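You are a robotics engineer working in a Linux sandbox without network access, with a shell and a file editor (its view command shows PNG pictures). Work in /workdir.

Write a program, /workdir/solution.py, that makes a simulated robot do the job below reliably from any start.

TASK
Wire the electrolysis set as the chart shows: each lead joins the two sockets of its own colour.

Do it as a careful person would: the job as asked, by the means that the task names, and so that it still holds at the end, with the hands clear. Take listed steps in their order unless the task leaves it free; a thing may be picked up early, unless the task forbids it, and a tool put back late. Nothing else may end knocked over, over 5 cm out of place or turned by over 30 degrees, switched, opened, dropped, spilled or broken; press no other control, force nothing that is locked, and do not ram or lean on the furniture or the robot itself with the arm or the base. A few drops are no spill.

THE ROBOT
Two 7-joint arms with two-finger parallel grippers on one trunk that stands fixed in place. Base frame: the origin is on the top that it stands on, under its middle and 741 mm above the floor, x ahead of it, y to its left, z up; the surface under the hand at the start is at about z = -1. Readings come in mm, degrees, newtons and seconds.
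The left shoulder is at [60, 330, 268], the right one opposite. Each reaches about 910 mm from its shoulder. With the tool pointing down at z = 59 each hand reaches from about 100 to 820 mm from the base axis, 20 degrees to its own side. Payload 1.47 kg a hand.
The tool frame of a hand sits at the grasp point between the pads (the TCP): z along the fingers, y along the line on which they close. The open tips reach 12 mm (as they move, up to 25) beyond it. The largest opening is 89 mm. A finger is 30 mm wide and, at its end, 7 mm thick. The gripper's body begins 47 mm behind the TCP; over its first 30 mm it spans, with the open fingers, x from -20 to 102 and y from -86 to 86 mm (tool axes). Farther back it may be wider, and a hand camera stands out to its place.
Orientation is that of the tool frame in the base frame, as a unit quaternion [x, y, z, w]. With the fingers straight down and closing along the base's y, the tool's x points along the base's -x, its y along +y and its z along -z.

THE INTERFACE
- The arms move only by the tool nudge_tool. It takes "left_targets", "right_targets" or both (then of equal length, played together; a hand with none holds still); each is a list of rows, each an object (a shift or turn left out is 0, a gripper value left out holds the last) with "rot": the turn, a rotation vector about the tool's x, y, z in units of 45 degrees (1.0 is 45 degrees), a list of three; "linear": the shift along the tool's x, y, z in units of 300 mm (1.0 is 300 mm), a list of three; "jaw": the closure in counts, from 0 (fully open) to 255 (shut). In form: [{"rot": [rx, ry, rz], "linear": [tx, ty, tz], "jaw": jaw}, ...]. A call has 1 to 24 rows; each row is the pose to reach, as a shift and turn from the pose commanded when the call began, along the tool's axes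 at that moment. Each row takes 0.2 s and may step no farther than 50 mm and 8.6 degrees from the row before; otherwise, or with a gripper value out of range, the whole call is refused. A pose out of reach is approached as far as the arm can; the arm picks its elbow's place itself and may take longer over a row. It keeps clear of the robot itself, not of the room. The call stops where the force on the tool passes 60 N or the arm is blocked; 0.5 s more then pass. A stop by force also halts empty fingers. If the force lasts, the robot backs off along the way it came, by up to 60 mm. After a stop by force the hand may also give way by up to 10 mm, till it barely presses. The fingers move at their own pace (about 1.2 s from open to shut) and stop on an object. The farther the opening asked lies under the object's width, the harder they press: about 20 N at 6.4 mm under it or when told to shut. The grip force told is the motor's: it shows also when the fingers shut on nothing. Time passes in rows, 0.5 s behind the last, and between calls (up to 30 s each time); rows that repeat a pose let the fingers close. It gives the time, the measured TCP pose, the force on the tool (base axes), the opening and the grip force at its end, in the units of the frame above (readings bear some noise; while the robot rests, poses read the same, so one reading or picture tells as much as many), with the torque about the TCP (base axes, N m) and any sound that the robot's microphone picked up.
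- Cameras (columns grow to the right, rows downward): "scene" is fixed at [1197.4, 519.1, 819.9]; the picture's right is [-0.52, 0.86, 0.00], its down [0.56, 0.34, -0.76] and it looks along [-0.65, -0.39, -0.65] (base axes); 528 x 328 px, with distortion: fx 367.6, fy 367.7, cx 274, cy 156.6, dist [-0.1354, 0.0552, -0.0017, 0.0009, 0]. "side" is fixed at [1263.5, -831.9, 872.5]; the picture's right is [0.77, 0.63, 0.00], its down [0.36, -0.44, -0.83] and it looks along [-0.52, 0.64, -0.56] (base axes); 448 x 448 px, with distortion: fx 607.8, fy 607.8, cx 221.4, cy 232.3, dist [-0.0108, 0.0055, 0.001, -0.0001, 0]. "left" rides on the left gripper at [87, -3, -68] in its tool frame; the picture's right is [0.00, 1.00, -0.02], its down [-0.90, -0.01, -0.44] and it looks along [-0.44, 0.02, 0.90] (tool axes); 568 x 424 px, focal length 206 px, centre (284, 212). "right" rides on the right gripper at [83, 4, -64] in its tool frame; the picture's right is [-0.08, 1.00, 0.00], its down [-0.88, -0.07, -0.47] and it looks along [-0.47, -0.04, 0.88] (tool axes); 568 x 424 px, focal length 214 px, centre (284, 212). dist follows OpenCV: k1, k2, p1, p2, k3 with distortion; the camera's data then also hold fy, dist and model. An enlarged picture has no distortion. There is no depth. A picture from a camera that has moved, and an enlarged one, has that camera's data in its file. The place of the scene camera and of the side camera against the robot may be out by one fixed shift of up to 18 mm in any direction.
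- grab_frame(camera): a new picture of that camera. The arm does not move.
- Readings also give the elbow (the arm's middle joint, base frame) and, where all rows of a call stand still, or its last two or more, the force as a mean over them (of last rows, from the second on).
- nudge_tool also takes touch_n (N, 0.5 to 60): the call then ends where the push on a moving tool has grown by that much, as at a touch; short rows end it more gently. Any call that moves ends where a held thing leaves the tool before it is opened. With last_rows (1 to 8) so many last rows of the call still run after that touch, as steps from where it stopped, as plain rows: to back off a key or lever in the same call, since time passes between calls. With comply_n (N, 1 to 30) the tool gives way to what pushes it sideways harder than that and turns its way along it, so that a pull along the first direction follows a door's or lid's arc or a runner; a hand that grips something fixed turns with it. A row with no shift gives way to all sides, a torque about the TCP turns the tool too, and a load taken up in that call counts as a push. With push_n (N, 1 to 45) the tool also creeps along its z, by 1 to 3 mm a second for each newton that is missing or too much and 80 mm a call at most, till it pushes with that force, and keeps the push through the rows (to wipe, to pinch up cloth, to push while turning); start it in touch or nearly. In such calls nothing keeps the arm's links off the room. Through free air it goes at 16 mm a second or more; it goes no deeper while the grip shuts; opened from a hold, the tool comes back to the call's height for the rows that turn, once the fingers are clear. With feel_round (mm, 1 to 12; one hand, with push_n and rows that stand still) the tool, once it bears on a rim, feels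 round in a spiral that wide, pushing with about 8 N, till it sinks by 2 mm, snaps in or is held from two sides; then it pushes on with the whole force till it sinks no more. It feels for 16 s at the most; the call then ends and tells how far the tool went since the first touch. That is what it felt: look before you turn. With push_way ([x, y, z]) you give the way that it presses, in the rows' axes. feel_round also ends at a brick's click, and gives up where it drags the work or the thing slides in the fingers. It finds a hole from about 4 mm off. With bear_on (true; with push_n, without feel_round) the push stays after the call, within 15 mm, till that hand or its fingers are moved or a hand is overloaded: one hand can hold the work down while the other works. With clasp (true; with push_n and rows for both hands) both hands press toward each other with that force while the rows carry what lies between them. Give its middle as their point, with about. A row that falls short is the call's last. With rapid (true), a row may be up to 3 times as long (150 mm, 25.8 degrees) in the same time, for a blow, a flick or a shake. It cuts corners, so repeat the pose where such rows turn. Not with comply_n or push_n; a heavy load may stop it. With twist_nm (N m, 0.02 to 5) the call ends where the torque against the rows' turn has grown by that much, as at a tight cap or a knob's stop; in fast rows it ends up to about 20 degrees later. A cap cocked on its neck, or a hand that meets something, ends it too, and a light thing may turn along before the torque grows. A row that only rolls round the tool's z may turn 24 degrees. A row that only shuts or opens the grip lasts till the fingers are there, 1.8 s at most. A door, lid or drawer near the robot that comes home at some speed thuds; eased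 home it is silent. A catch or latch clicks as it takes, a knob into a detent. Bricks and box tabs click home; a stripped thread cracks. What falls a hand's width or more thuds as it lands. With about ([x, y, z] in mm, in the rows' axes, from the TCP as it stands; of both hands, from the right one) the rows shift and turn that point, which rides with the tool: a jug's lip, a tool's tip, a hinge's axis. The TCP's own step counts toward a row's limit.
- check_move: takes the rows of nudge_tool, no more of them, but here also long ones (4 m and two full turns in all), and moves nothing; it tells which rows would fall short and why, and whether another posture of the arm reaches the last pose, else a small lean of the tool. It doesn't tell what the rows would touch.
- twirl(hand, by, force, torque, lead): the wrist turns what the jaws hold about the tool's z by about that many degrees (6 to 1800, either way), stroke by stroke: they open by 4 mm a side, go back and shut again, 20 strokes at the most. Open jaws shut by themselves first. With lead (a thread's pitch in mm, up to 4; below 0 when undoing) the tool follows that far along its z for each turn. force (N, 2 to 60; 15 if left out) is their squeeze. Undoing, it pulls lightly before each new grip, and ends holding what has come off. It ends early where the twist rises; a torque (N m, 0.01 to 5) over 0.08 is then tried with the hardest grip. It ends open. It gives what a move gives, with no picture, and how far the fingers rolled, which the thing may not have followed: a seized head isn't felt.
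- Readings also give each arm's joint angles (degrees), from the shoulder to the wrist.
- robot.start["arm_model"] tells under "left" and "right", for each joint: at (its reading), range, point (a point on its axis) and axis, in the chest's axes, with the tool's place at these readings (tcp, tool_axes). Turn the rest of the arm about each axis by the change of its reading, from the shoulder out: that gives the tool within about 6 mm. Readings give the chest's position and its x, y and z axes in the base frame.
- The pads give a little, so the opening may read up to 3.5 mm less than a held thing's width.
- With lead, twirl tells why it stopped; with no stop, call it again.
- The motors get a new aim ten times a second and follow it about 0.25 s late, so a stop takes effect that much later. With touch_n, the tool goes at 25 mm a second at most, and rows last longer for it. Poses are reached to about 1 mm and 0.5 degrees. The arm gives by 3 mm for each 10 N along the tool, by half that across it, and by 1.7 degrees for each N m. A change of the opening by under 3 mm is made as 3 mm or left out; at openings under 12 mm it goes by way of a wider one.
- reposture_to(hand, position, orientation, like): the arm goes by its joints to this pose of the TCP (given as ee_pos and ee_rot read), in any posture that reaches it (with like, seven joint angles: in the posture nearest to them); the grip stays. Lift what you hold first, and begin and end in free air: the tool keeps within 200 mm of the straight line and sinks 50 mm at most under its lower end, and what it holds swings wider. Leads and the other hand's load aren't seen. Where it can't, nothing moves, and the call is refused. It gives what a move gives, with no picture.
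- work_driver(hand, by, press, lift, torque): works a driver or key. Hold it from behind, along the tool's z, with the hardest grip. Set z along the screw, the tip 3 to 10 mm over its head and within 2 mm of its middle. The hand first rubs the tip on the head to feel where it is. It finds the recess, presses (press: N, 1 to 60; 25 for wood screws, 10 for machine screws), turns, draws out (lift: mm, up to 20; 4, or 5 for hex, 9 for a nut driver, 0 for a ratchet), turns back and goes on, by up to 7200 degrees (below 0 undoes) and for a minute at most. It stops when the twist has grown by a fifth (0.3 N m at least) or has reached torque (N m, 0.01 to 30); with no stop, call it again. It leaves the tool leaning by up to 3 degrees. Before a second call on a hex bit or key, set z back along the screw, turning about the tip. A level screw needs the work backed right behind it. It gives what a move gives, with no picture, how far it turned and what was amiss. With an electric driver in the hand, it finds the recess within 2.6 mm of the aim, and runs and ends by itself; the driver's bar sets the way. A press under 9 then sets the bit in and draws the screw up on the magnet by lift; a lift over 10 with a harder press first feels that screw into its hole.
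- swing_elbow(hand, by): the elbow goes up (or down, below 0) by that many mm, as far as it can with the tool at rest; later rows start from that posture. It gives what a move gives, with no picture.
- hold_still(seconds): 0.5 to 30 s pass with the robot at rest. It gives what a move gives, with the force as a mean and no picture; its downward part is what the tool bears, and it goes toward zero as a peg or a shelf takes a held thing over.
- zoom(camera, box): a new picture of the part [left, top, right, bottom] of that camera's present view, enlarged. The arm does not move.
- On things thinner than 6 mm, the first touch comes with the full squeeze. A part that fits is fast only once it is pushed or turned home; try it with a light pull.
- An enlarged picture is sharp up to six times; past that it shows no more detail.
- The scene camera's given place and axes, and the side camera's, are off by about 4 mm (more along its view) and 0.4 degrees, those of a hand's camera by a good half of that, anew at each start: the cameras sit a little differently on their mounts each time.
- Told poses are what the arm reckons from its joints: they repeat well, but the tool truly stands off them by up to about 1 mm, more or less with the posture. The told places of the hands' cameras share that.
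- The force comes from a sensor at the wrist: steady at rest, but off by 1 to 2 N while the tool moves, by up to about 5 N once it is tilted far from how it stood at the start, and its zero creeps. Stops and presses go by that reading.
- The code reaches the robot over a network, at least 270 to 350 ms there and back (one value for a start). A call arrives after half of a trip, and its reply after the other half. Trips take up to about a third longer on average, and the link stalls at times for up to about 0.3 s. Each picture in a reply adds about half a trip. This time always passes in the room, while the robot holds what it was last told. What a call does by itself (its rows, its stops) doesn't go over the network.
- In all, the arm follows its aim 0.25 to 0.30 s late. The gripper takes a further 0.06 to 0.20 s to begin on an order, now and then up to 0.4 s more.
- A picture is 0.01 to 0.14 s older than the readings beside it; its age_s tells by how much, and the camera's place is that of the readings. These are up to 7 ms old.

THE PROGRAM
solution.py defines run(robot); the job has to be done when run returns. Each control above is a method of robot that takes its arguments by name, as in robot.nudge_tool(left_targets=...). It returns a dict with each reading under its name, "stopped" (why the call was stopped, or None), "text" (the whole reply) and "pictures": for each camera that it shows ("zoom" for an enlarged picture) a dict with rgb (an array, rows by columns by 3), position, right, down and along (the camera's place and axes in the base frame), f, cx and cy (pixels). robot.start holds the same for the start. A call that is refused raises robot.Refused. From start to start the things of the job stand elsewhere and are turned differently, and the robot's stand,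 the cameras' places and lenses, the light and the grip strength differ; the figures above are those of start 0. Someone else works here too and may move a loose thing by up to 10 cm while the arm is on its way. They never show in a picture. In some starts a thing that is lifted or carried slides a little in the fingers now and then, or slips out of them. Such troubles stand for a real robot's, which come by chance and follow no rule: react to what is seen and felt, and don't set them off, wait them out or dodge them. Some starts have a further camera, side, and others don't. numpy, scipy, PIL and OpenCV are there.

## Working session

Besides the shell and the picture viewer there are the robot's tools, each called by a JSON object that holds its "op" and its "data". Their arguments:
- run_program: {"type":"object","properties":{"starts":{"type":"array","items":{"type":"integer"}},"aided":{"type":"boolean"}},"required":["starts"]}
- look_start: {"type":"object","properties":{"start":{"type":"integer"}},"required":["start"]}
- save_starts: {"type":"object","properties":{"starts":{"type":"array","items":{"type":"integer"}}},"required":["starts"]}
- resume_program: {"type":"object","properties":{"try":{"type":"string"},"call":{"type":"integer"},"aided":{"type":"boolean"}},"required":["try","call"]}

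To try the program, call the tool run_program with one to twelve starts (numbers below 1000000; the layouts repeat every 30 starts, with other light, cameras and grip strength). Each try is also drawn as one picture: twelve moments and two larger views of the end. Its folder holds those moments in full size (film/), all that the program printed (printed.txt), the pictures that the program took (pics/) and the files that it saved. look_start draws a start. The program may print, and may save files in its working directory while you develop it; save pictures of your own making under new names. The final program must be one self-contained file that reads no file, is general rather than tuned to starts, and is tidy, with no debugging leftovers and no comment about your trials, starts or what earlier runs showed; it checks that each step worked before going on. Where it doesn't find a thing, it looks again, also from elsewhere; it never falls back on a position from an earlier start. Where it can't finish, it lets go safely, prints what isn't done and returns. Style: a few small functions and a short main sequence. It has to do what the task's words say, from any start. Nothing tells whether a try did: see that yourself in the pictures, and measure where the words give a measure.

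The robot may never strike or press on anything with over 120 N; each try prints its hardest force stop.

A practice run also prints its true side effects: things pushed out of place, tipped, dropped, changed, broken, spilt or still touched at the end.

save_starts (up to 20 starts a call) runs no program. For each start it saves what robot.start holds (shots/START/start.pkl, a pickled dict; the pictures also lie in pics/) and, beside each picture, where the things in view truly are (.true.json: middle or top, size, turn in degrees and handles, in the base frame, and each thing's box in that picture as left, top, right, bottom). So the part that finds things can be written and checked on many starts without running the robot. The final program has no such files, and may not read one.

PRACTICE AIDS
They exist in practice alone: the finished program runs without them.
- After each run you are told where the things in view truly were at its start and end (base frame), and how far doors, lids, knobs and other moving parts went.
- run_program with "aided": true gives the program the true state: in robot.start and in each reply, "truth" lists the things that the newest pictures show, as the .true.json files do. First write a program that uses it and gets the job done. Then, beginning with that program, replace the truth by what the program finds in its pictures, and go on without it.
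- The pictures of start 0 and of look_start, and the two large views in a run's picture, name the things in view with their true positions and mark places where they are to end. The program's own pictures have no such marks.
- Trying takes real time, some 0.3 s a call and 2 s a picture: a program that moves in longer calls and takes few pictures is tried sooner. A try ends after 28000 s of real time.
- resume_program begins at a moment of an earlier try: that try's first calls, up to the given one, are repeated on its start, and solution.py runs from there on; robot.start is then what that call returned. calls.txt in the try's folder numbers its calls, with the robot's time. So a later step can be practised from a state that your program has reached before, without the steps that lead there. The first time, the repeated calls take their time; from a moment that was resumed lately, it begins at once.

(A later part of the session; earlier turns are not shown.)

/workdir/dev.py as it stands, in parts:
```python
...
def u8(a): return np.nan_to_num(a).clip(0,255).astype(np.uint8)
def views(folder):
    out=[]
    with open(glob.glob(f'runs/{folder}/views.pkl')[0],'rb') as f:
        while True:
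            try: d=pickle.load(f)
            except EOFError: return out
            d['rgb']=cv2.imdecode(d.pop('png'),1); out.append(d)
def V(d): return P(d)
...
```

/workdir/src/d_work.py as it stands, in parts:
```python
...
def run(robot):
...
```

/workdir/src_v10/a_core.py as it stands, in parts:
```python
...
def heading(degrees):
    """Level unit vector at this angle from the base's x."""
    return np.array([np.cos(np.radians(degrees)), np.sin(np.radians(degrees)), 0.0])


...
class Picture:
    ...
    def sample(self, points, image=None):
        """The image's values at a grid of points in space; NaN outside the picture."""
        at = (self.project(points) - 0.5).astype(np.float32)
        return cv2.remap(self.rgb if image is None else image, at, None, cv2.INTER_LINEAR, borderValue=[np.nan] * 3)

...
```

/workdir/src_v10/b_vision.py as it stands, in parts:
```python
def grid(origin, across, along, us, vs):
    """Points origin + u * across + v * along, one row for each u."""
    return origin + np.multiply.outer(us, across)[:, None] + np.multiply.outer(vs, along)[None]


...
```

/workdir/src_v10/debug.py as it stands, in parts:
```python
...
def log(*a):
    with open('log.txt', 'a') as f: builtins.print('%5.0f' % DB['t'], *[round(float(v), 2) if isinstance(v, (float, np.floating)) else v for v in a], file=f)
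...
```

```bash
cd /workdir && cat t18.py t20.py sm.py; ls; ls runs 2>/dev/null | tail -15
```

```text
# t18.py run i,j,k  raw views
from dev import *
import sys
ims=[]
for a in sys.argv[1:]:
    run,sel=a.split(':'); W=views(run)
    for i in map(int,sel.split(',')):
        im=cv2.resize(u8(W[i]['rgb']/np.median(W[i]['rgb'])*140)[...,::-1],(480,358),interpolation=cv2.INTER_AREA); cv2.putText(im,f"{run[9:]} #{i} t{W[i]['t']:.0f}",(5,25),0,.7,(0,255,255),2); ims.append(im)
while len(ims)%3: ims.append(0*ims[0])
cv2.imwrite('v/g.jpg',np.vstack([np.hstack(ims[k:k+3]) for k in range(0,len(ims),3)]))
# t20.py run[:t0,t1]... close views from above, small
from dev import *
import sys
ims=[]
for a in sys.argv[1:]:
    run,*t=a.split(':'); t0,t1=map(int,t[0].split(',')) if t else (0,9999)
    for d in views(run):
        if d['tag']=='look_down' and t0<=d['t']<=t1:
            y=d['pose'][3]; im=V(d).sample(grid(d['at'],heading(y),heading(y+90),np.arange(-45,55,.45),np.arange(-45,45,.45)))
            im=u8(im/np.nanmedian(im)*160)[...,::-1].copy(); cv2.putText(im,f"{run[9:]} t{d['t']:.0f}",(3,14),0,.5,(255,0,0),1); ims.append(im)
while len(ims)%7: ims.append(0*ims[0])
cv2.imwrite('v/g.jpg',np.vstack([np.hstack(ims[k:k+7]) for k in range(0,len(ims),7)]))
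# compact summary of a run's log: one line for each attempt
import sys,re,glob
num=r'-?\d+\.?\d*'
for pat in [a for a in sys.argv[1:] if a[0]!='-']:
  for f in sorted(glob.glob(f'runs/{pat}/log.txt')):
    out=[];line='';push=[]
    def flush():
        global line,push
        if push:
            last=push[-1]; line+=f" P({last[1]:.0f}mm,{max(p[0] for p in push):.0f}N{',S' if last[-1] else ''})"; push=[]
    for l in open(f):
        w=l.split(); 
        if len(w)<2: continue
        k=w[1]; v=[float(x) for x in re.findall(num,l)[1:]]
        if k=='push': push.append(v[:2]+['True' in l]); continue
        if k=='view': continue
        flush()
        if k in('PLAN','DRAW'): out.append(line); line=f"{w[0]} {'DRAW ' if k=='DRAW' else ''}{w[2][:3]} {w[3][0]}"+(f"{w[4]} ({v[1]:.0f},{v[2]:.0f}){'' if 'True' in l else ' relay'}" if k=='PLAN' else f" ({v[0]:.0f},{v[1]:.0f})")
        elif k=='pinch': line+=f" gap{v[-2]:.0f} w{v[-1]:.0f}"
        elif k=='held': line+=f" held({v[-4]:.0f},{v[-2]:.0f},{v[-1]:.0f}{'' if v[1]>2.8 else ' s%.1f'%v[1]})"
        elif k=='eased': line+=f" e({v[3]:.1f},{v[4]:.1f})"
        elif k=='hole' and (abs(v[1])>2 or abs(v[2])>2 or v[3]<.17): line+=f" hole({v[1]},{v[2]},{v[3]})"
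        elif k=='NOTE' and w[2]=='plugged' and min(v)>.7: pass
        elif k in('TROUBLE','>>','landed','NOTE'): line+=' ['+' '.join(w[1:])[:110].replace('TROUBLE','T:')+']'
    flush(); out.append(line)
    out=[o for o in out if o]; n=len(out)
    if '-a' not in sys.argv: out=[o for o in out if '[' in o or 'DRAW' in o or o.count('P(')>1 or 'hole' in o]
    print('==',f.split('/')[1],n,'steps'); 
    if out: print('\n'.join(o.replace('] [NOTE','').replace('NOTE ','')[:240] for o in out))
__pycache__
base.py
dev.py
ed.py
fin.sh
grid.py
kin.py
lg.sh
mk.sh
mont.py
mp.py
pics
runs
shots
sm.py
smoke.py
solution.py
src
src_v10
src_v4
src_v5
src_v6
src_v7
src_v8
src_v9
start0
sv.py
t1.py
t10.py
t11.py
t12.py
t13.py
t14.py
t15.py
t16.py
t17.py
t18.py
t19.py
t2.py
t20.py
t21.py
t22.py
t23.py
t24.py
t25.py
t26.py
t27.py
t3.py
t4.py
t5.py
t6.py
t7.py
t8.py
t9.py
tr.py
util.py
v
037_start97
037_start98
037_start99
038_start106
038_start109
038_start110
038_start111
038_start112
038_start113
038_start119
038_start120
038_start121
038_start128
038_start131
038_start138
```

```bash
cd /workdir && cat src/b_vision.py src/debug.py
```

```text
def grid(origin, across, along, us, vs):
    """Points origin + u * across + v * along, one row for each u."""
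    return origin + np.multiply.outer(us, across)[:, None] + np.multiply.outer(vs, along)[None]


def steepest(profiles, places):
    """Where each profile (a row) rises most steeply, and how steep it is there."""
    slope = ndimage.gaussian_filter1d(np.nan_to_num(np.gradient(profiles, axis=-1)), 3, axis=-1)
    return places[slope.argmax(-1)], slope.max(-1)


def meeting_point(starts, ways):
    across = [np.eye(3) - np.outer(w, w) / (w @ w) for w in ways]
    return np.linalg.solve(sum(across), sum(a @ s for a, s in zip(across, starts)))


def eye_from_pads(view, width):
    """The camera's true place in the tool frame, from where it sees the far corners of the open pads."""
    corners, ways = [], []
    span, edge = np.arange(-14, 14, 0.1), np.arange(3, 16, 0.5)
    ahead = heading(180)
    for y in (-width / 2, width / 2):
        seen = corner = np.array([-PAD_FRONT, y, PAD_END])
        for inset in (8, 0):
            for out, other in ((UP, ahead), (ahead, UP)):
                light = view.sample(grid(seen, -other, out, edge + inset, span)).mean(-1)
                seen = seen + np.median(steepest(light, span)[0]) * out
        corners.append(corner)
        ways.append(seen - view.eye)
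    return meeting_point(corners, ways)


def tint(rgb, colour):
    """How strongly each pixel shows this colour: about 0 for greys, over 0.3 on a lead or socket."""
    r, g, b = np.moveaxis(rgb, -1, 0)
    lead = {"red": r - g - np.abs(g - b), "yellow": np.minimum(r, g) - b, "blue": b - np.maximum(r, g)}[colour]
    return np.nan_to_num(lead / (rgb.max(-1) + 15))


def peaks(score, window, least):
    """Indices of the local maxima, the highest first."""
    found = np.argwhere((score == ndimage.maximum_filter(score, window)) & (score > least))
    return sorted(map(tuple, found), key=lambda at: -score[at])


def spokes(yaw, count):
    """Unit vectors round a circle on an upright face that looks along yaw."""
    turn = np.linspace(0, 2 * np.pi, count, endpoint=False)[:, None]
    return np.cos(turn) * heading(yaw + 90) + np.sin(turn) * UP


def disc_image(view, colour):
    """High on a socket's disc, and lower on its light rim."""
    return -np.log(view.rgb.mean(-1) + 20) if colour == "black" else tint(view.rgb, colour)


def spot_sockets(view, colour, near, yaw, depth, width):
    """(score, place) of each upright disc of this colour, in a level area round near; the best first."""
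    points = grid(near, heading(yaw), heading(yaw + 90), np.arange(-depth, depth), np.arange(-width, width))
    image, drops = disc_image(view, colour), []
    for way in spokes(yaw, 16):
        values = [view.sample(points + radius * way, image) for radius in (6.5, 8.5, 11.5, 12.3, 13.1, 14)]
        drops.append(np.nan_to_num(np.min(values[:2], 0) - np.min(values[2:], 0)))
    score = ndimage.gaussian_filter(np.sort(drops, 0)[1:8].mean(0), 0.7)
    found = []
    for at in peaks(score, 21, 0.05):
        disc = np.nanmedian(view.sample(points[at] + 7.5 * spokes(yaw, 16)[None])[0], 0)
        if colour == max(PIN, key=lambda c: 0.15 if c == "black" else tint(disc, c)):
            found.append((score[at], points[at]))
    return found


def fit_socket(views, places, yaw):
    """A socket's centre, the way that it faces and its radius, from its rim in two pictures."""
    radii, eyes, rays = np.arange(8.5, 15, 0.05), [], []
    for view, place in zip(views, places):
        ways = spokes(yaw, 72)
        light = view.sample(place + ways[:, None] * radii[:, None], view.rgb.min(-1))
        rays += list(place + ways * steepest(light, radii)[0][:, None] - view.eye)
        eyes += [view.eye] * len(ways)
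    eyes, rays = np.array(eyes), np.array(rays)

    def misses(guess):
        normal = heading(guess[3])
        hits = eyes + rays * ((guess[:3] - eyes) @ normal / (rays @ normal))[:, None]
        return np.linalg.norm(hits - guess[:3], axis=1) - guess[4]

    fit = least_squares(misses, [*np.mean(places, 0), yaw, 11.5], loss="cauchy", f_scale=0.15)
    return fit.x[:3], fit.x[3], fit.x[4]


def lead_map(rgb, colour, ground):
    """From 0 to 1: how much each pixel looks like this lead; black is what is much darker than the ground."""
    if colour != "black":
        return np.clip((tint(rgb, colour) - 0.08) / 0.17, 0, 1)
    light, smooth = np.nan_to_num(rgb.max(-1)), ndimage.gaussian_filter(np.nan_to_num(rgb), (1, 1, 0))
    grey = np.all([tint(smooth, other) < 0.17 for other in ("red", "yellow", "blue")], 0) & (light > 0)
    return np.clip((np.log((ground + 10) / (light + 10)) - 0.3) / 0.3, 0, 1) * grey


def ground_light(rgb, cell):
    """The brightness of a map of the table without the thin dark things on it."""
    return ndimage.grey_closing(ndimage.gaussian_filter(np.nan_to_num(rgb.max(-1)), 1 / cell), int(36 / cell))


def match(image, cell, shape, direction):
    """How well a shape fits at each cell of an image.

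    A shape is a list of bands along the direction: (weight, from, to, least and most distance from the axis)."""
    ticks = np.arange(-round(44 / cell), round(44 / cell) + 1, dtype=np.float32) * cell
    offsets = grid(0, heading(0), heading(90), ticks, ticks)
    ahead, aside = offsets @ heading(direction), np.abs(offsets @ heading(direction + 90))
    pattern = 0
    for weight, back, front, inner, outer in shape:
        depth = np.minimum(np.minimum(ahead - back, front - ahead), np.minimum(aside - inner, outer - aside))
        inside = np.clip(depth / cell + 0.5, 0, 1)
        pattern = pattern + inside * (weight / inside.sum())
    return cv2.filter2D(image.astype(np.float32), -1, pattern, borderType=cv2.BORDER_CONSTANT)


def spot_plugs(lead, points, cell, allowed):
    """(score, middle of the body, direction of the pin) of each plug in a lead's map; the best first."""
    shape = [(0.3, -13, 13, -1, 3), (0.55, -13, 13, 3, 7), (0.15, -30, -13, -1, 2.3),
             (-0.4, -13, 13, 7.5, 11), (-0.4, 13.5, 19, -1, 8), (-0.3, -26, -14, 5, 9)]
    directions = np.arange(-180, 180, 8 * cell)
    scores = np.array([match(lead, cell, shape, direction) for direction in directions])
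    best, which = scores.max(0), scores.argmax(0)
    return [(best[at], points[at], directions[which[at]]) for at in peaks(best, int(19 / cell), 0.5) if allowed[at]]


def patch(middle, depth, width, cell):
    """A level grid of points round a middle."""
    return grid(middle, heading(0), heading(90), np.arange(-depth, depth, cell), np.arange(-width, width, cell))


def finger_shift(view, width):
    """How far the two screws on the nearer finger appear off their true place, seen from the side (tool frame)."""
    middle, ticks = np.array([0, np.sign(view.eye[1]) * (width / 2 + 8), SCREWS]), np.arange(-22, 22.1, 0.2)
    offsets = grid(0, heading(0), UP, ticks, ticks)
    light, near = np.nan_to_num(view.sample(middle + offsets).mean(-1)), np.linalg.norm(offsets, axis=-1) < 9
    dark = np.clip(1 - light / (np.median(light[near]) + 0.1), 0, 1)
    distance = np.hypot(offsets[..., 0], np.abs(offsets[..., 2]) - 6.1)
    heads, plate = distance < 2.4, (distance > 3) & (distance < 5)
    score = cv2.filter2D(dark, -1, heads / heads.sum() - plate / plate.sum())
    return offsets[near][score[near].argmax()]


def fit_held_plug(views, colour):
    """How well a held plug fits, its shoulder, its pitch and how much of its pin has a cable lying on it.

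    The views are from the side, in the tool frame. What lies behind the plug differs from one to the next,
    so the palest of them shows the plug alone."""
    cell, radius, pitches = 0.25, PIN_RADIUS[colour], np.arange(-24, 25)
    points = grid(0, heading(0), UP, np.arange(-64, 34, cell), np.arange(-4, 44, cell))
    images = np.nan_to_num([view.sample(points) for view in views])
    rgb = np.take_along_axis(images, images.min(-1, keepdims=True).argmax(0)[None], 0)[0]
    finger = (np.abs(points[..., 0]) < 16.5) & (points[..., 2] < FINGER_END + 2)
    leads = {c: np.where(finger, 0.3, lead_map(rgb, c, 5.5 * np.median(rgb[finger]))) for c in PIN}
    slope = np.abs(ndimage.gaussian_filter(np.log(rgb + 20), (1, 1, 0), (0, 1, 0))).max(-1) / cell
    body = [(1.5, 0.3, 2, -1, 6), (-1, -2, -0.3, -1, 6), (0.7, 0.3, 3, 5, 6.3), (-0.7, 0.3, 3, 6.7, 8),
            (0.4, 38, 41, -1, 1.7), (-0.4, 38, 41, 2.5, 4)]
    pin = [(2, 3 - PIN[colour], -0.7, radius - 0.2, radius + 0.2)]
    edges = slope / (slope + 0.3)
    scores = np.array([match(leads[colour], cell, body, p) + match(edges, cell, pin, p) for p in pitches])
    scores *= (np.abs(points[..., 0] + 24) < 8.5) & (np.abs(points[..., 2] - 18) < 11)
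    best, *at = np.unravel_index(scores.argmax(), scores.shape)
    shoulder, pitch = points[tuple(at)], pitches[best]
    behind, below = ((points - shoulder) @ heading(pitch + turn)[[0, 2, 1]] for turn in (0, 90))
    on_pin = (behind > 2 - PIN[colour]) & (behind < -1) & (np.abs(below + radius + 1.8) < 1.2)
    DB['rgb'] = rgb
    return scores.max(), shoulder, pitch, np.sum(np.max(list(leads.values()), 0)[on_pin] > 0.7) * cell ** 2 / 2.4


def spot_hole(view, place, yaw):
    """The middle of the thin bright ring round a socket's hole, and how clear that is."""
    ticks = np.arange(-10, 10.01, 0.1)
    points = grid(place, UP, heading(yaw + 90), ticks, ticks)
    light = np.log(np.nan_to_num(view.sample(points)).min(-1) + 20)
    thin = np.minimum(ndimage.white_tophat(ndimage.gaussian_filter(light, 1), 13), 0.25)
    distance = np.linalg.norm(points - place, axis=-1)
    rings = [np.abs(distance - radius) < 0.2 for radius in np.arange(2.3, 4.8, 0.15)]
    score = np.max([cv2.filter2D(thin, -1, ring / ring.sum()) for ring in rings], 0) * (distance < 5)
    return points.reshape(-1, 3)[score.argmax()], score.max()


def inner_distance(mask):
    """How far each cell of a map lies inside the mask."""
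    return ndimage.distance_transform_edt(np.pad(mask, 1))[1:-1, 1:-1] * CELL


def way_along(mask, start):
    """How far each cell of a map lies from the start cells, going through the mask; 0 where no way leads."""
    way = np.zeros(mask.shape)
    for step in range(1, 300):
        grown = cv2.dilate(start.astype(np.uint8), cv2.getStructuringElement(step % 2, (3, 3))).astype(bool) & mask
        way[grown & ~start], start = step * CELL, grown
    return way


def bend(lead, cell, direction):
    """By how many degrees a cable turns to the left, followed from a cell of its map in this direction."""
    turn, swerves = 0, np.arange(-32, 33, 4)
    for _ in range(28):
        ways = np.array([heading(direction + turn + swerve)[:2] for swerve in swerves])
        seen = ndimage.map_coordinates(lead, (cell + np.multiply.outer(np.arange(3, 13), ways)).T, order=1)
        best = np.argmax(seen.mean(1) - (swerves / 90) ** 2)
        turn, cell = turn + swerves[best], cell + 8 * ways[best]
    return turn


def hull(mask):
    corners = cv2.convexHull(cv2.findNonZero(mask.astype(np.uint8)))
    return cv2.fillConvexPoly(np.zeros(mask.shape, np.uint8), corners, 1) > 0

import pickle, builtins
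np.set_printoptions(precision=1, suppress=True, linewidth=200)
DB = dict(views=[], truth=[], t=0)
def log(*a):
    with open('log.txt', 'a') as f: builtins.print('%5.0f' % DB['t'], *[round(float(v), 2) if isinstance(v, (float, np.floating)) else v for v in a], file=f)
_look, _arrive = Hand.look, Hand.arrive
def look(self, at, times):
    import sys
    v = _look(self, at, times); tag = sys._getframe(1).f_code.co_name
    d = dict(tag=tag, hand=self.name, f=v.f, cx=v.centre[0], cy=v.centre[1], eye=v.eye.copy(), frame=v.frame.copy(), at=np.array(at), pose=self.pose.copy(), width=self.width, cast=self.cast, t=DB['t'],
             poses={h.name: h.pose.copy() for h in DB['hands']}, truth=DB['truth'], png=cv2.imencode('.png', (v.rgb * self.cast).round().astype(np.uint8))[1])
    with open('views.pkl', 'ab') as f: pickle.dump(d, f)
    DB['n'] = DB.get('n', -1) + 1
    log('view', DB['n'], tag, self.name)
    return v
def arrive(self, reply, aim):
    _arrive(self, reply, aim); DB['t'] = reply['time_s']; DB['truth'] = reply.get('truth', DB['truth'])
    text = reply['text']; st = reply['stopped'] or ''
    if 'heard' in text and 'snap' not in text: log('  >>', text[text.index('heard'):][:40])
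    if st and ('changed' not in st or self.pose[2] > 52 and 1 < self.width < 20 and self.pose[0] > 520): log('  >>', self.name, self.pose.round(), ('left the tool' if 'left the tool' in st else 'touch' if 'changed' in st else st[20:90]))
    if f"{self.name} hand out of reach" in text: log('  >>', self.pose.round(), 'aim', aim.round(), text[text.index(f"{self.name} hand out of reach"):][:130].split('\n')[0])
_init = Hand.__init__
def init(self, *a):
    _init(self, *a); DB.setdefault('hands', []).append(self)
Hand.look, Hand.arrive, Hand.__init__ = look, arrive, init
_read = Hand.read
def read(self, reply):
    _read(self, reply); self.q, self.el = np.array(reply[self.name + '_joint angles']), np.array(reply[self.name + '_elbow'])
    with open('joints.txt', 'a') as f: builtins.print(self.side, reply['time_s'], *self.pose.round(1), *self.q, *self.el, *self.force, self.width, file=f)
Hand.read = read
DB['snap'] = lambda hand: hand.robot.zoom(camera='scene', box=[120, 60, 400, 270])
```

```bash
cd /workdir && python3 sm.py -a '038_start120' '038_start138' '038_start111' '038_start109' ; grep -n "view" runs/038_start120/log.txt | awk '$2>430 && $2<620' | head -40
```

```text
== 038_start120 10 steps
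60 bla l2 (555,260) gap0 w13 held(-24,20,1) P(12mm,19N,S) e(-0.7,0.5)
165 bla r1 (501,-105) gap0 w13 held(-24,20,1) P(13mm,18N,S) e(1.1,0.2)
243 red l7 (646,268) gap0 w13 held(-24,20,2) P(14mm,25N,S) e(-0.9,-0.0)
351 red l4 (594,135) gap0 w13 held(-24,20,-1) P(16mm,21N,S) e(-3.4,0.5)
437 blu r5 (540,-321) relay gap0 w13
499 blu l5 (572,114) gap0 w13 held(-22,17,6) P(12mm,46N) e(-7.3,-0.7) [boot 7.0] P(9mm,21N) e(-1.6,-4.6) [pull 13.4 plugged 0.0 1.0 1.0 0.0 1.0 1.0 0.1 1.0]
637 blu l6 (601,242) [land 0 4] gap0 w13 held(-21,23,0) [T: the blue plug sat badly in the fingers plugged 0.0 1.0 1.0 0.0 1.0 1.0 0.1 1.0]
698 blu l6 (632,209) gap0 w13 held(-22,20,1) P(14mm,22N,S) e(-0.0,0.7) [plugged 0.0 1.0 1.0 0.0 1.0 1.0 1.0 1.0]
789 yel r3 (575,-336) gap0 w13 held(-23,20,2) P(33mm,24N,S) e(1.4,0.5)
900 yel r0 (566,-142) gap0 w13 held(-23,21,1) P(32mm,22N,S) e(-0.5,1.5)
== 038_start138 11 steps
60 bla l2 (578,139) [land 0 4] gap0 w14 held(-20,24,1) [T: the black plug sat badly in the fingers]
134 bla r2 (586,-69) [land 0 8 land 24 0 shift -6 shift -1] gap0 w14 held(-18,19,-4 s2.8) P(14mm,16N,S) e(1.6,0.7)
234 bla r1 (689,-206) gap0 w14 held(-22,19,0) P(11mm,14N,S) e(1.0,0.2)
314 red l7 (540,65) gap0 w14 held(-22,20,1) P(16mm,16N,S) e(0.2,-0.1)
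410 red l4 (629,118) gap0 w14 held(-22,19,3) P(15mm,15N,S) e(-0.3,0.7)
488 blu r5 (604,-464) relay gap0 w14
546 blu l5 (569,71) gap0 w14 held(-24,15,10) [T: the blue plug sat badly in the fingers]
618 blu l5 (546,11) gap0 w14 held(-23,18,6) P(15mm,17N,S) e(-0.1,-0.7)
717 blu l6 (551,274) gap0 w14 held(-22,20,0) P(16mm,14N,S) e(-0.2,0.1)
796 yel r3 (682,-416) gap0 w14 held(-21,20,0) P(34mm,23N,S) e(2.0,-0.0)
899 yel r0 (650,-241) gap0 w14 held(-20,20,0) P(30mm,14N,S) e(-0.6,0.5)
== 038_start111 10 steps
59 bla r2 (570,142) gap0 w14 held(-22,20,0) P(12mm,17N,S) e(1.1,-0.1)
164 bla r1 (599,-379) [land 0 4] gap0 w14 held(-22,24,0) [T: the black plug sat badly in the fingers]
222 bla r1 (585,-245) gap0 w14 held(-22,20,0) P(11mm,19N,S) e(2.1,0.1)
298 red l7 (674,-8) gap0 w14 held(-21,19,0) P(6mm,14N) e(-0.8,0.2) [>> left [535. 193. 60. -7. -0. 0.] touch] P(13mm,20N,S) e(-0.5,0.7)
410 red r4 (599,21) gap0 w14 held(-22,20,0) P(16mm,19N,S) e(0.4,-0.1)
495 blu r5 (590,-499) relay [land 0 13 land 48 1 shift -4] gap0 w14
563 blu l5 (634,-10) gap0 w14 held(-18,17,6) P(10mm,46N) e(-7.3,0.6) [boot 8.5] P(11mm,30N,S) e(-3.5,-2.3)
690 blu l6 (682,194) gap0 w14 held(-20,20,1) P(6mm,12N) e(-1.3,0.2) [>> left [521. 91. 62. -6. -1. -0.] touch] P(12mm,20N,S) e(-2.8,0.5)
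784 yel r3 (644,-454) gap0 w14 held(-22,20,0) P(32mm,18N,S) e(1.4,0.4)
889 yel r0 (626,-299) gap0 w14 held(-20,20,0) P(32mm,21N,S) e(0.9,0.4)
== 038_start109 11 steps
55 bla l2 (552,195) gap0 w13 held(-24,20,0) P(14mm,14N,S) e(1.2,-0.5)
158 DRAW bla r (528,-131) gap0 w4
190 bla r1 (501,16) gap0 w13 held(-22,20,-1) P(12mm,15N,S) e(0.3,1.0)
272 red l7 (559,110) gap0 w13 held(-24,20,-1) P(18mm,14N,S) e(0.3,-0.2)
367 red l4 (585,36) gap0 w13 held(-24,20,-1) P(18mm,12N,S) e(0.2,-0.3)
444 blu r5 (540,-440) relay gap0 w13
503 blu l5 (560,56) gap0 w13 held(-22,17,7) [T: the blue plug sat badly in the fingers]
578 blu l5 (535,2) gap0 w13 held(-22,20,1) P(19mm,15N,S) e(-0.4,-0.4)
679 blu l6 (574,265) gap0 w13 held(-22,21,-1) P(18mm,14N,S) e(-0.2,-0.0)
762 yel r3 (601,-408) gap0 w13 held(-22,20,0) P(35mm,22N) e(0.7,0.3) [boot 6.3] P(25mm,21N,S) e(3.1,-0.2)
882 yel r0 (601,-258) gap0 w13 held(-21,20,1) P(35mm,20N,S) e(-0.1,0.9)
131:  437 view 44 survey left
132:  437 view 45 survey right
136:  443 view 46 look_down right
140:  499 view 47 survey left
141:  499 view 48 survey right
145:  503 view 49 measure left
146:  505 view 50 measure left
148:  509 view 51 look_down left
152:  549 view 52 side_views right
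153:  550 view 53 side_views right
154:  552 view 54 side_views right
157:  570 view 55 line_up left
```

```bash
cd /workdir && grep -n "view" runs/038_start138/log.txt | awk '$2>540 && $2<700' | grep -v survey; grep "view" runs/038_start111/log.txt | awk '$1>560 && $1<690' | grep -v survey; sed -n 148,200p runs/038_start120/log.txt | cut -c1-200
```

```text
165:  550 view 59 measure left
166:  552 view 60 measure left
168:  555 view 61 look_down left
172:  594 view 62 side_views right
173:  595 view 63 side_views right
174:  596 view 64 side_views right
182:  624 view 67 measure left
183:  627 view 68 measure left
185:  631 view 69 look_down left
189:  670 view 70 side_views right
190:  672 view 71 side_views right
191:  673 view 72 side_views right
194:  690 view 73 line_up left
  567 view 58 measure left
  569 view 59 measure left
  574 view 60 look_down left
  613 view 61 side_views right
  615 view 62 side_views right
  617 view 63 side_views right
  635 view 64 line_up left
  509 view 51 look_down left
  509 fine 0.9 [570.  114.8   6.3] 136.0
  518 pinch left [577.7 107.4  24.2 -44.1  -0.1   0.3] gap 0 width 13.1
  518 tail [608. 366.] 1.0
  549 view 52 side_views right
  550 view 53 side_views right
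  552 view 54 side_views right
  552 held 0.0 3.3 [-21.8   0.   17.2] 6
  568 backed 7.99 -0.36 [-0.7 -0.1  0.8]
  570 view 55 line_up left
  570 hole [ 0.  -0.2  0.3] 0.25
  572 push 0.0 -2.66 -0.06 0.75 [0. 0. 0.] [-0.7 -0.1  0.8] 0.0 13.1 False
  574 push 0.11 -0.96 0.07 -0.25 [ 0.1 -0.1 -0.2] [-0.4 -0.3  0.5] 0.2 13.1 False
  575 push 0.1 1.62 0.35 -0.15 [ 0.1  0.  -0.1] [-0.4 -0.3  0.5] 0.2 13.1 False
  577 push 2.56 3.16 -0.04 0.05 [ 2.5 -0.9 -0.9] [-0.3 -0.3  0.5] 0.2 13.1 False
  578 push 4.83 4.47 -0.14 -0.25 [ 4.8 -0.6 -2. ] [-2.9 -0.1  1.3] 0.4 13.1 False
  580 push 7.36 5.48 -0.16 -0.15 [ 7.4  0.3 -2. ] [-3.5 -0.1  1.4] 0.5 13.1 False
  581 push 4.98 7.83 -0.65 0.25 [ 5.   0.1 -1.4] [-4.4 -0.5  2. ] 1.3 13.1 False
  583 push 9.5 9.44 -0.72 0.05 [ 9.5 -0.3 -3.6] [-6.1 -1.4  2.7] 1.6 13.1 False
  584 push 14.06 9.49 -1.53 -0.05 [14.1  0.1 -3.9] [-9.9 -3.4  4.2] 2.9 13.1 False
  586 push 18.35 10.39 -1.92 -0.25 [18.4  0.1 -6.2] [-15.4  -4.9   7.2] 3.5 13.1 False
  587 push 22.28 11.05 -2.72 -0.15 [22.4  1.  -6. ] [-20.7  -6.6   9.3] 4.3 13.1 False
  589 push 28.39 11.41 -3.86 -0.35 [28.5  0.6 -7. ] [-25.5  -7.1  11.3] 4.9 13.1 False
  590 push 33.4 11.62 -4.49 -0.55 [33.6  1.7 -7.5] [-26.5  -6.7  11.1] 5.7 13.1 False
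  592 push 36.37 11.74 -5.93 -0.45 [36.6  2.1 -7.7] [-29.2  -7.6  12.2] 7.9 13.1 False
  593 push 39.93 11.99 -6.62 -0.65 [40.2  2.5 -7.8] [-31.1  -7.9  13.1] 9.3 13.4 False
  595 push 42.61 12.64 -7.67 -0.85 [42.9  2.7 -7.6] [-33.9  -8.3  13.6] 10.8 13.4 False
  596 push 46.15 12.26 -8.47 -1.05 [46.4  2.  -7.7] [-35.1  -7.9  14.4] 12.6 13.4 False
  599 eased [-3.3 -1.3  1.9] -7.3 -0.65 [-4.2  1.5  4.7]
  606 NOTE boot 7.0
  606 push 0.0 5.0 0.0 0.0 [0. 0. 0.] [-4.2  1.5  4.7] 0.0 7.0 False
  608 push 4.96 5.93 -0.32 -0.8 [ 4.9 -1.  -0.4] [-1.1 -0.3  0.9] 0.3 7.0 False
  609 push 8.34 6.66 -0.58 -1.3 [ 8.3 -0.9 -0.3] [-3.8 -0.9  1.6] 1.6 7.0 False
  611 push 12.7 7.19 -0.98 -2.9 [12.7 -0.4 -2.8] [-6.4 -2.1  2.7] 2.5 7.0 False
  612 push 16.59 7.9 -1.1 -3.8 [16.6 -0.5 -2.5] [-10.1  -4.1   2.9] 2.9 7.0 False
  614 push 21.2 8.6 -1.67 -4.9 [21.2 -0.7 -2.7] [-15.3  -5.3   4.8] 4.1 7.0 False
  615 eased [-2.3 -0.8  1.4] -1.64 -4.6 [-3.7 -1.7  0.6]
  620 NOTE pull 13.4
  634 view 56 survey left
  634 view 57 survey right
  634 NOTE plugged 0.0 1.0 1.0 0.0 1.0 1.0 0.1 1.0
  637 view 58 survey left
  637 view 59 survey right
  637 plug blue 0.89 [601.2 242.5   6.3] -280.0 clutter 0.08
  637 PLAN blue left 6 [601.2 242.5   6.3] True
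  641 view 60 measure left
  643 view 61 measure left
  643 socket [469.2 235.7  40. ] -5.9 11.15 0 0.31 -0.58
  648 view 62 look_down left
  648 fine 0.92 [601.2 242.    6.3] 76.0
  655 NOTE land 0 4
  657 pinch left [ 598.4  232.1   27.6 -104.     0.3   -0.2] gap 0 width 13.1
  670 view 63 side_views right
```

```bash
cd /workdir && python3 t18.py 038_start120:51,52,55 038_start138:61,62,73 038_start111:60,61,64
```

```text
(no output)
```

View /workdir/v/g.jpg

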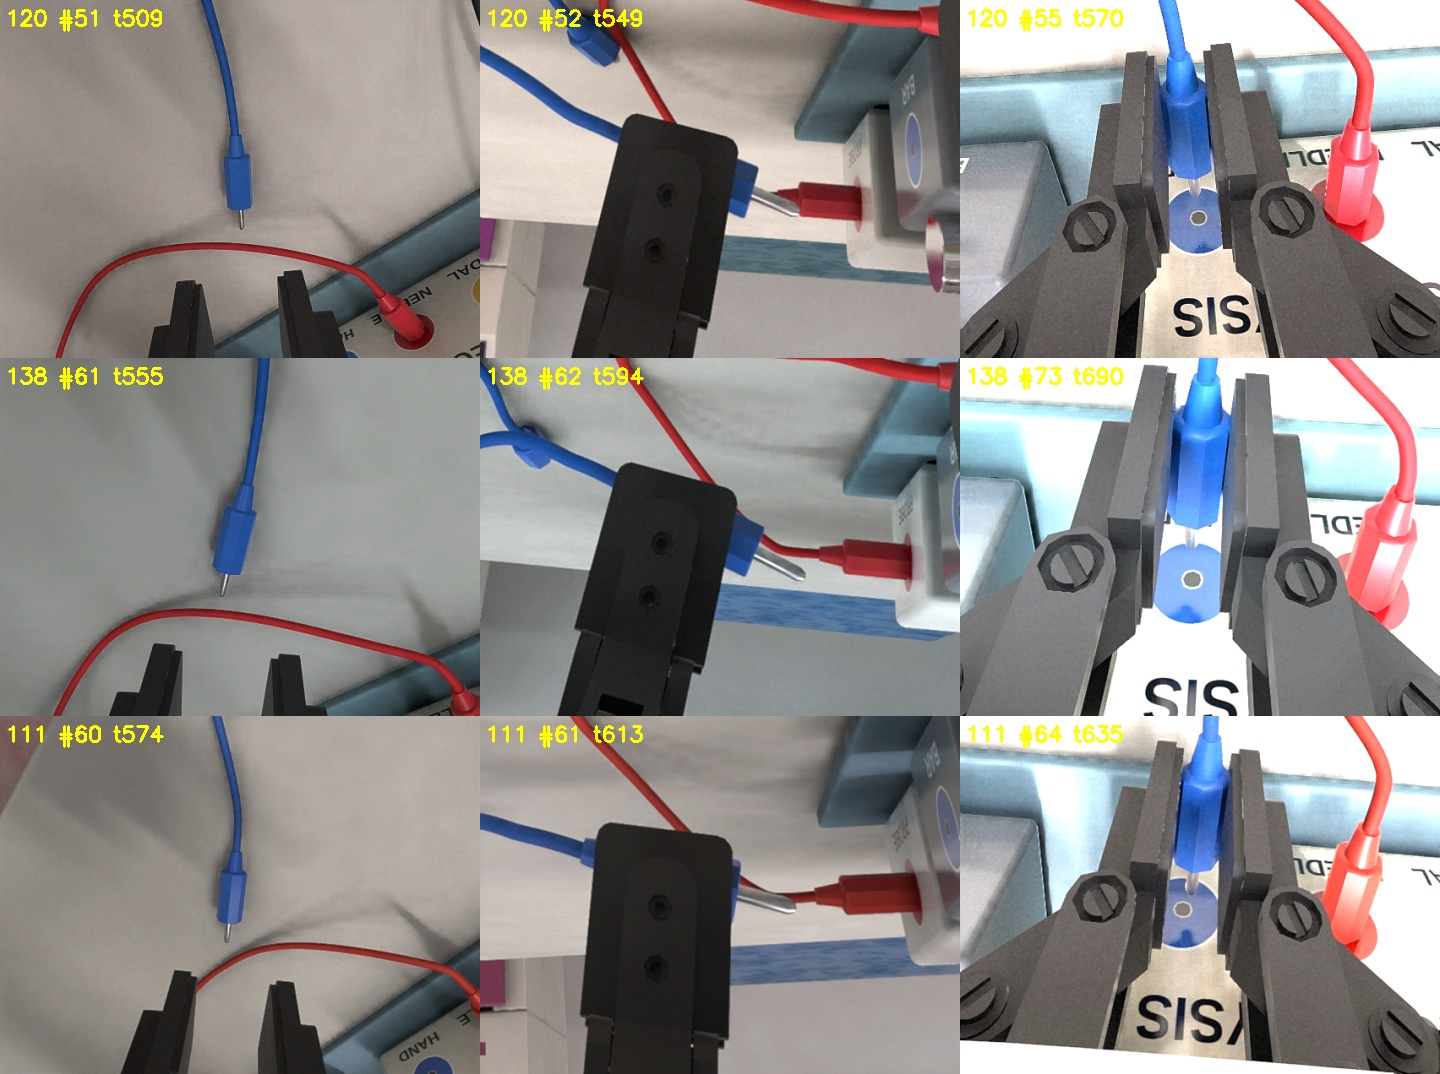

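```bash
cd /workdir && cat > t28.py <<'E'
import re,glob,numpy as np,collections
num=r'-?\d+\.?\d*'
R=[]
for f in sorted(glob.glob('runs/03[2-9]_*/log.txt')+glob.glob('runs/04*/log.txt')):
    cur=None;P=[]
    for l in open(f):
        w=l.split()
        if len(w)<2: continue
        v=[float(x) for x in re.findall(num,l)[1:]]
        if w[1]=='PLAN': cur=dict(run=f.split('/')[1],t=w[0],key=w[2][:3]+' '+w[3][0]+w[4],n=0,boot=False)
        if w[1]=='held': cur['held']=(v[-4],v[-2],v[-1])
        if w[1]=='NOTE' and w[2]=='boot': cur['boot']=True
        if w[1]=='push': P.append(v+['True' in l])
        if w[1]=='eased':
            R.append(dict(cur,P=np.array(P,float)));P=[]
by=collections.defaultdict(list)
for r in R:
    P=r['P']; m=(P[:,0]>9)&(P[:,0]<24)&(P[:,-1]==0)
    if m.any() and not r['boot'] and P[-1,1]>7:
        by[r['key']].append((np.mean(P[m,6]/P[m,0]),np.mean(P[m,5]/P[m,0]),r['held'][2],P[:,0].max(),P[-1,-1]))
for k in sorted(by):
    a=np.array(by[k]); print(k,len(a),'Fz/F %.2f+-%.2f Fy/F %.2f+-%.2f maxF %.0f snap %.2f'%(a[:,0].mean(),a[:,0].std(),a[:,1].mean(),a[:,1].std(),a[:,3].mean(),a[:,4].mean()))
a=np.array(sum(by.values(),[]))
for p in sorted(set(a[:,2])):
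    b=a[a[:,2]==p]; print('pitch',p,len(b),'Fz/F %.2f maxF %.0f snap %.2f'%(b[:,0].mean(),b[:,3].mean(),b[:,4].mean()))
print()
for r in R:
    P=r['P']
    if (not P[-1,-1] and P[-1,0]>16) or r['boot']: print(r['run'],r['t'],r['key'],r['held'],'boot' if r['boot'] else '','F%.0f d%.1f y%.1f z%.1f'%tuple(P[-1,:4]),'Fz',P[-1,6],'S' if P[-1,-1] else '')
E
python3 t28.py
```

```text
bla l2 24 Fz/F -0.31+-0.05 Fy/F -0.24+-0.08 maxF 16 snap 1.00
bla r1 33 Fz/F -0.30+-0.08 Fy/F -0.07+-0.12 maxF 16 snap 1.00
bla r2 16 Fz/F -0.31+-0.05 Fy/F -0.06+-0.13 maxF 16 snap 1.00
blu l5 21 Fz/F -0.29+-0.07 Fy/F 0.01+-0.14 maxF 19 snap 0.90
blu l6 41 Fz/F -0.30+-0.06 Fy/F -0.00+-0.10 maxF 16 snap 1.00
blu r5 18 Fz/F -0.28+-0.06 Fy/F 0.19+-0.10 maxF 16 snap 1.00
red l4 31 Fz/F -0.29+-0.05 Fy/F -0.06+-0.09 maxF 16 snap 0.97
red l7 38 Fz/F -0.29+-0.07 Fy/F 0.00+-0.10 maxF 16 snap 0.97
red r4 6 Fz/F -0.31+-0.05 Fy/F 0.05+-0.08 maxF 15 snap 1.00
yel l3 4 Fz/F -0.26+-0.02 Fy/F 0.04+-0.06 maxF 18 snap 1.00
yel r0 40 Fz/F -0.27+-0.04 Fy/F -0.04+-0.11 maxF 20 snap 0.97
yel r3 36 Fz/F -0.26+-0.05 Fy/F 0.04+-0.11 maxF 20 snap 0.94
pitch -10.0 2 Fz/F -0.24 maxF 11 snap 1.00
pitch -9.0 2 Fz/F -0.29 maxF 13 snap 1.00
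pitch -8.0 3 Fz/F -0.23 maxF 15 snap 1.00
pitch -7.0 2 Fz/F -0.39 maxF 17 snap 1.00
pitch -6.0 4 Fz/F -0.30 maxF 16 snap 1.00
pitch -5.0 6 Fz/F -0.30 maxF 19 snap 0.83
pitch -4.0 4 Fz/F -0.33 maxF 13 snap 1.00
pitch -3.0 4 Fz/F -0.23 maxF 20 snap 1.00
pitch -2.0 8 Fz/F -0.30 maxF 18 snap 1.00
pitch -1.0 53 Fz/F -0.31 maxF 16 snap 1.00
pitch 0.0 129 Fz/F -0.29 maxF 17 snap 0.99
pitch 1.0 68 Fz/F -0.27 maxF 18 snap 0.96
pitch 2.0 10 Fz/F -0.27 maxF 19 snap 1.00
pitch 3.0 5 Fz/F -0.29 maxF 19 snap 1.00
pitch 4.0 1 Fz/F -0.27 maxF 17 snap 1.00
pitch 5.0 2 Fz/F -0.24 maxF 13 snap 1.00
pitch 6.0 5 Fz/F -0.26 maxF 33 snap 0.60

032_start75 159 bla r1 (-20.0, 20.0, 0.0) boot F12 d2.6 y-2.1 z-2.7 Fz -0.7 
037_start108 1064 yel r3 (-21.8, 20.0, -5.0)  F45 d27.8 y9.5 z-0.8 Fz -5.4 
037_start108 1064 yel r3 (-21.8, 20.0, -5.0) boot F23 d31.7 y5.1 z0.4 Fz -3.5 S
037_start90 639 yel r0 (-21.8, 20.0, 1.0)  F16 d33.4 y1.1 z0.2 Fz 0.6 
038_start109 762 yel r3 (-21.5, 20.2, 0.0) boot F21 d24.5 y4.0 z-1.2 Fz -9.0 S
038_start111 563 blu l5 (-18.2, 17.2, 6.0)  F46 d9.9 y-7.4 z0.2 Fz -7.2 
038_start111 563 blu l5 (-18.2, 17.2, 6.0) boot F30 d11.3 y-3.7 z-3.1 Fz -5.4 S
038_start120 499 blu l5 (-21.8, 17.2, 6.0)  F46 d12.3 y-8.5 z-1.1 Fz -7.7 
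038_start120 499 blu l5 (-21.8, 17.2, 6.0) boot F21 d8.6 y-1.7 z-4.9 Fz -2.7 
```

```bash
cd /workdir && cat > t29.py <<'E'
from dev import *
import sys
ims=[]
for a in sys.argv[1:]:
    run,*t=a.split(':'); t0,t1=map(int,t[0].split(',')) if t else (0,9999)
    for d in views(run):
        if d['tag']=='look_down' and t0<=d['t']<=t1:
            y=d['pose'][3]; im=V(d).sample(grid(d['at'],heading(y),heading(y+90),np.arange(-40,40,.2),np.arange(-20,20,.2)))
            im=u8(im/np.nanmedian(im)*160)[...,::-1].copy(); cv2.putText(im,f"{run[9:]} t{d['t']:.0f}",(3,14),0,.5,(255,0,0),1); ims.append(im)
while len(ims)%8: ims.append(0*ims[0])
cv2.imwrite('v/g.jpg',np.vstack([np.hstack(ims[k:k+8]) for k in range(0,len(ims),8)]))
E
python3 t29.py 038_start138:480,760 038_start109:440,720 038_start120:430,760 038_start111:490,720; python3 sm.py -a '038_*' | grep -A1 "blu r5.*relay" | cut -c1-130; awk '$2>555 && $2<596 && $1==1' runs/038_start138/joints.txt | cut -d' ' -f2-8,19-22
```

```text
438 blu r5 (565,-434) relay gap0 w13
498 blu l5 (600,51) gap0 w13 held(-22,21,1) P(17mm,19N,S) e(-1.3,-0.2)
--
444 blu r5 (540,-440) relay gap0 w13
503 blu l5 (560,56) gap0 w13 held(-22,17,7) [T: the blue plug sat badly in the fingers]
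--
499 blu r5 (622,-475) relay gap0 w13
554 blu l5 (614,-8) gap0 w13 held(-21,18,6) P(15mm,23N,S) e(-2.0,-1.0)
--
495 blu r5 (590,-499) relay [land 0 13 land 48 1 shift -4] gap0 w14
563 blu l5 (634,-10) gap0 w14 held(-18,17,6) P(10mm,46N) e(-7.3,0.6) [boot 8.5] P(11mm,30N,S) e(-3.5,-2.3)
--
402 blu r5 (556,-311) relay [land 0 14 land 36 0 shift -4] gap0 w14
469 blu l5 (572,99) gap0 w14 held(-21,19,-4) P(17mm,10N,S) e(-0.9,-0.1)
--
472 blu r5 (538,-316) relay gap0 w14
532 blu l5 (561,135) gap0 w14 held(-21,17,7) [T: the blue plug sat badly in the fingers]
--
480 blu r5 (561,-275) relay gap0 w13
541 blu l5 (562,130) gap0 w14 held(-21,16,10) [T: the blue plug sat badly in the fingers]
--
437 blu r5 (540,-321) relay gap0 w13
499 blu l5 (572,114) gap0 w13 held(-22,17,6) P(12mm,46N) e(-7.3,-0.7) [boot 7.0] P(9mm,21N) e(-1.6,-4.6) [pull 13.4 plugged 0.0 1.
--
478 blu r5 (611,-381) relay gap0 w13
537 blu l5 (604,70) gap0 w13 held(-20,18,6) P(15mm,33N,S) e(-2.0,-0.6)
--
526 blu r5 (650,-496) relay gap0 w13
585 blu l5 (618,25) gap0 w13 held(-20,17,8) [T: the blue plug sat badly in the fingers]
--
479 blu r5 (585,-299) relay gap0 w13
535 blu l5 (596,78) gap0 w14 held(-22,20,-2) P(16mm,20N,S) e(-1.3,0.9)
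--
488 blu r5 (604,-464) relay gap0 w14
546 blu l5 (569,71) gap0 w14 held(-24,15,10) [T: the blue plug sat badly in the fingers]
555.4 568.7 71.7 118.8 -30.0 0.1 -0.1 0.8 0.1 0.1 22.0
558.0 573.8 68.1 38.7 -35.6 -0.0 -0.1 0.7 0.1 -0.1 22.0
560.9 574.3 67.9 19.8 -36.2 -0.0 -0.1 0.7 0.1 0.6 22.0
561.9 575.8 68.6 20.9 -36.1 -0.0 -0.1 0.6 0.0 -0.1 22.0
563.7 575.7 68.5 20.7 -35.7 -0.0 -0.1 0.7 0.1 -0.2 13.7
579.4 574.6 67.9 389.1 -35.7 -0.0 -0.1 0.9 -0.1 -0.6 13.7
582.8 500.7 289.4 389.8 8.5 0.1 0.4 0.7 0.3 -0.1 13.7
587.6 528.8 114.2 129.3 8.4 7.3 -0.3 1.3 0.5 0.0 13.7
589.2 537.0 60.9 82.9 8.5 9.6 0.3 0.8 0.5 -0.1 13.7
595.0 541.5 62.1 94.7 8.5 9.8 0.2 0.9 0.0 -0.4 13.7
```

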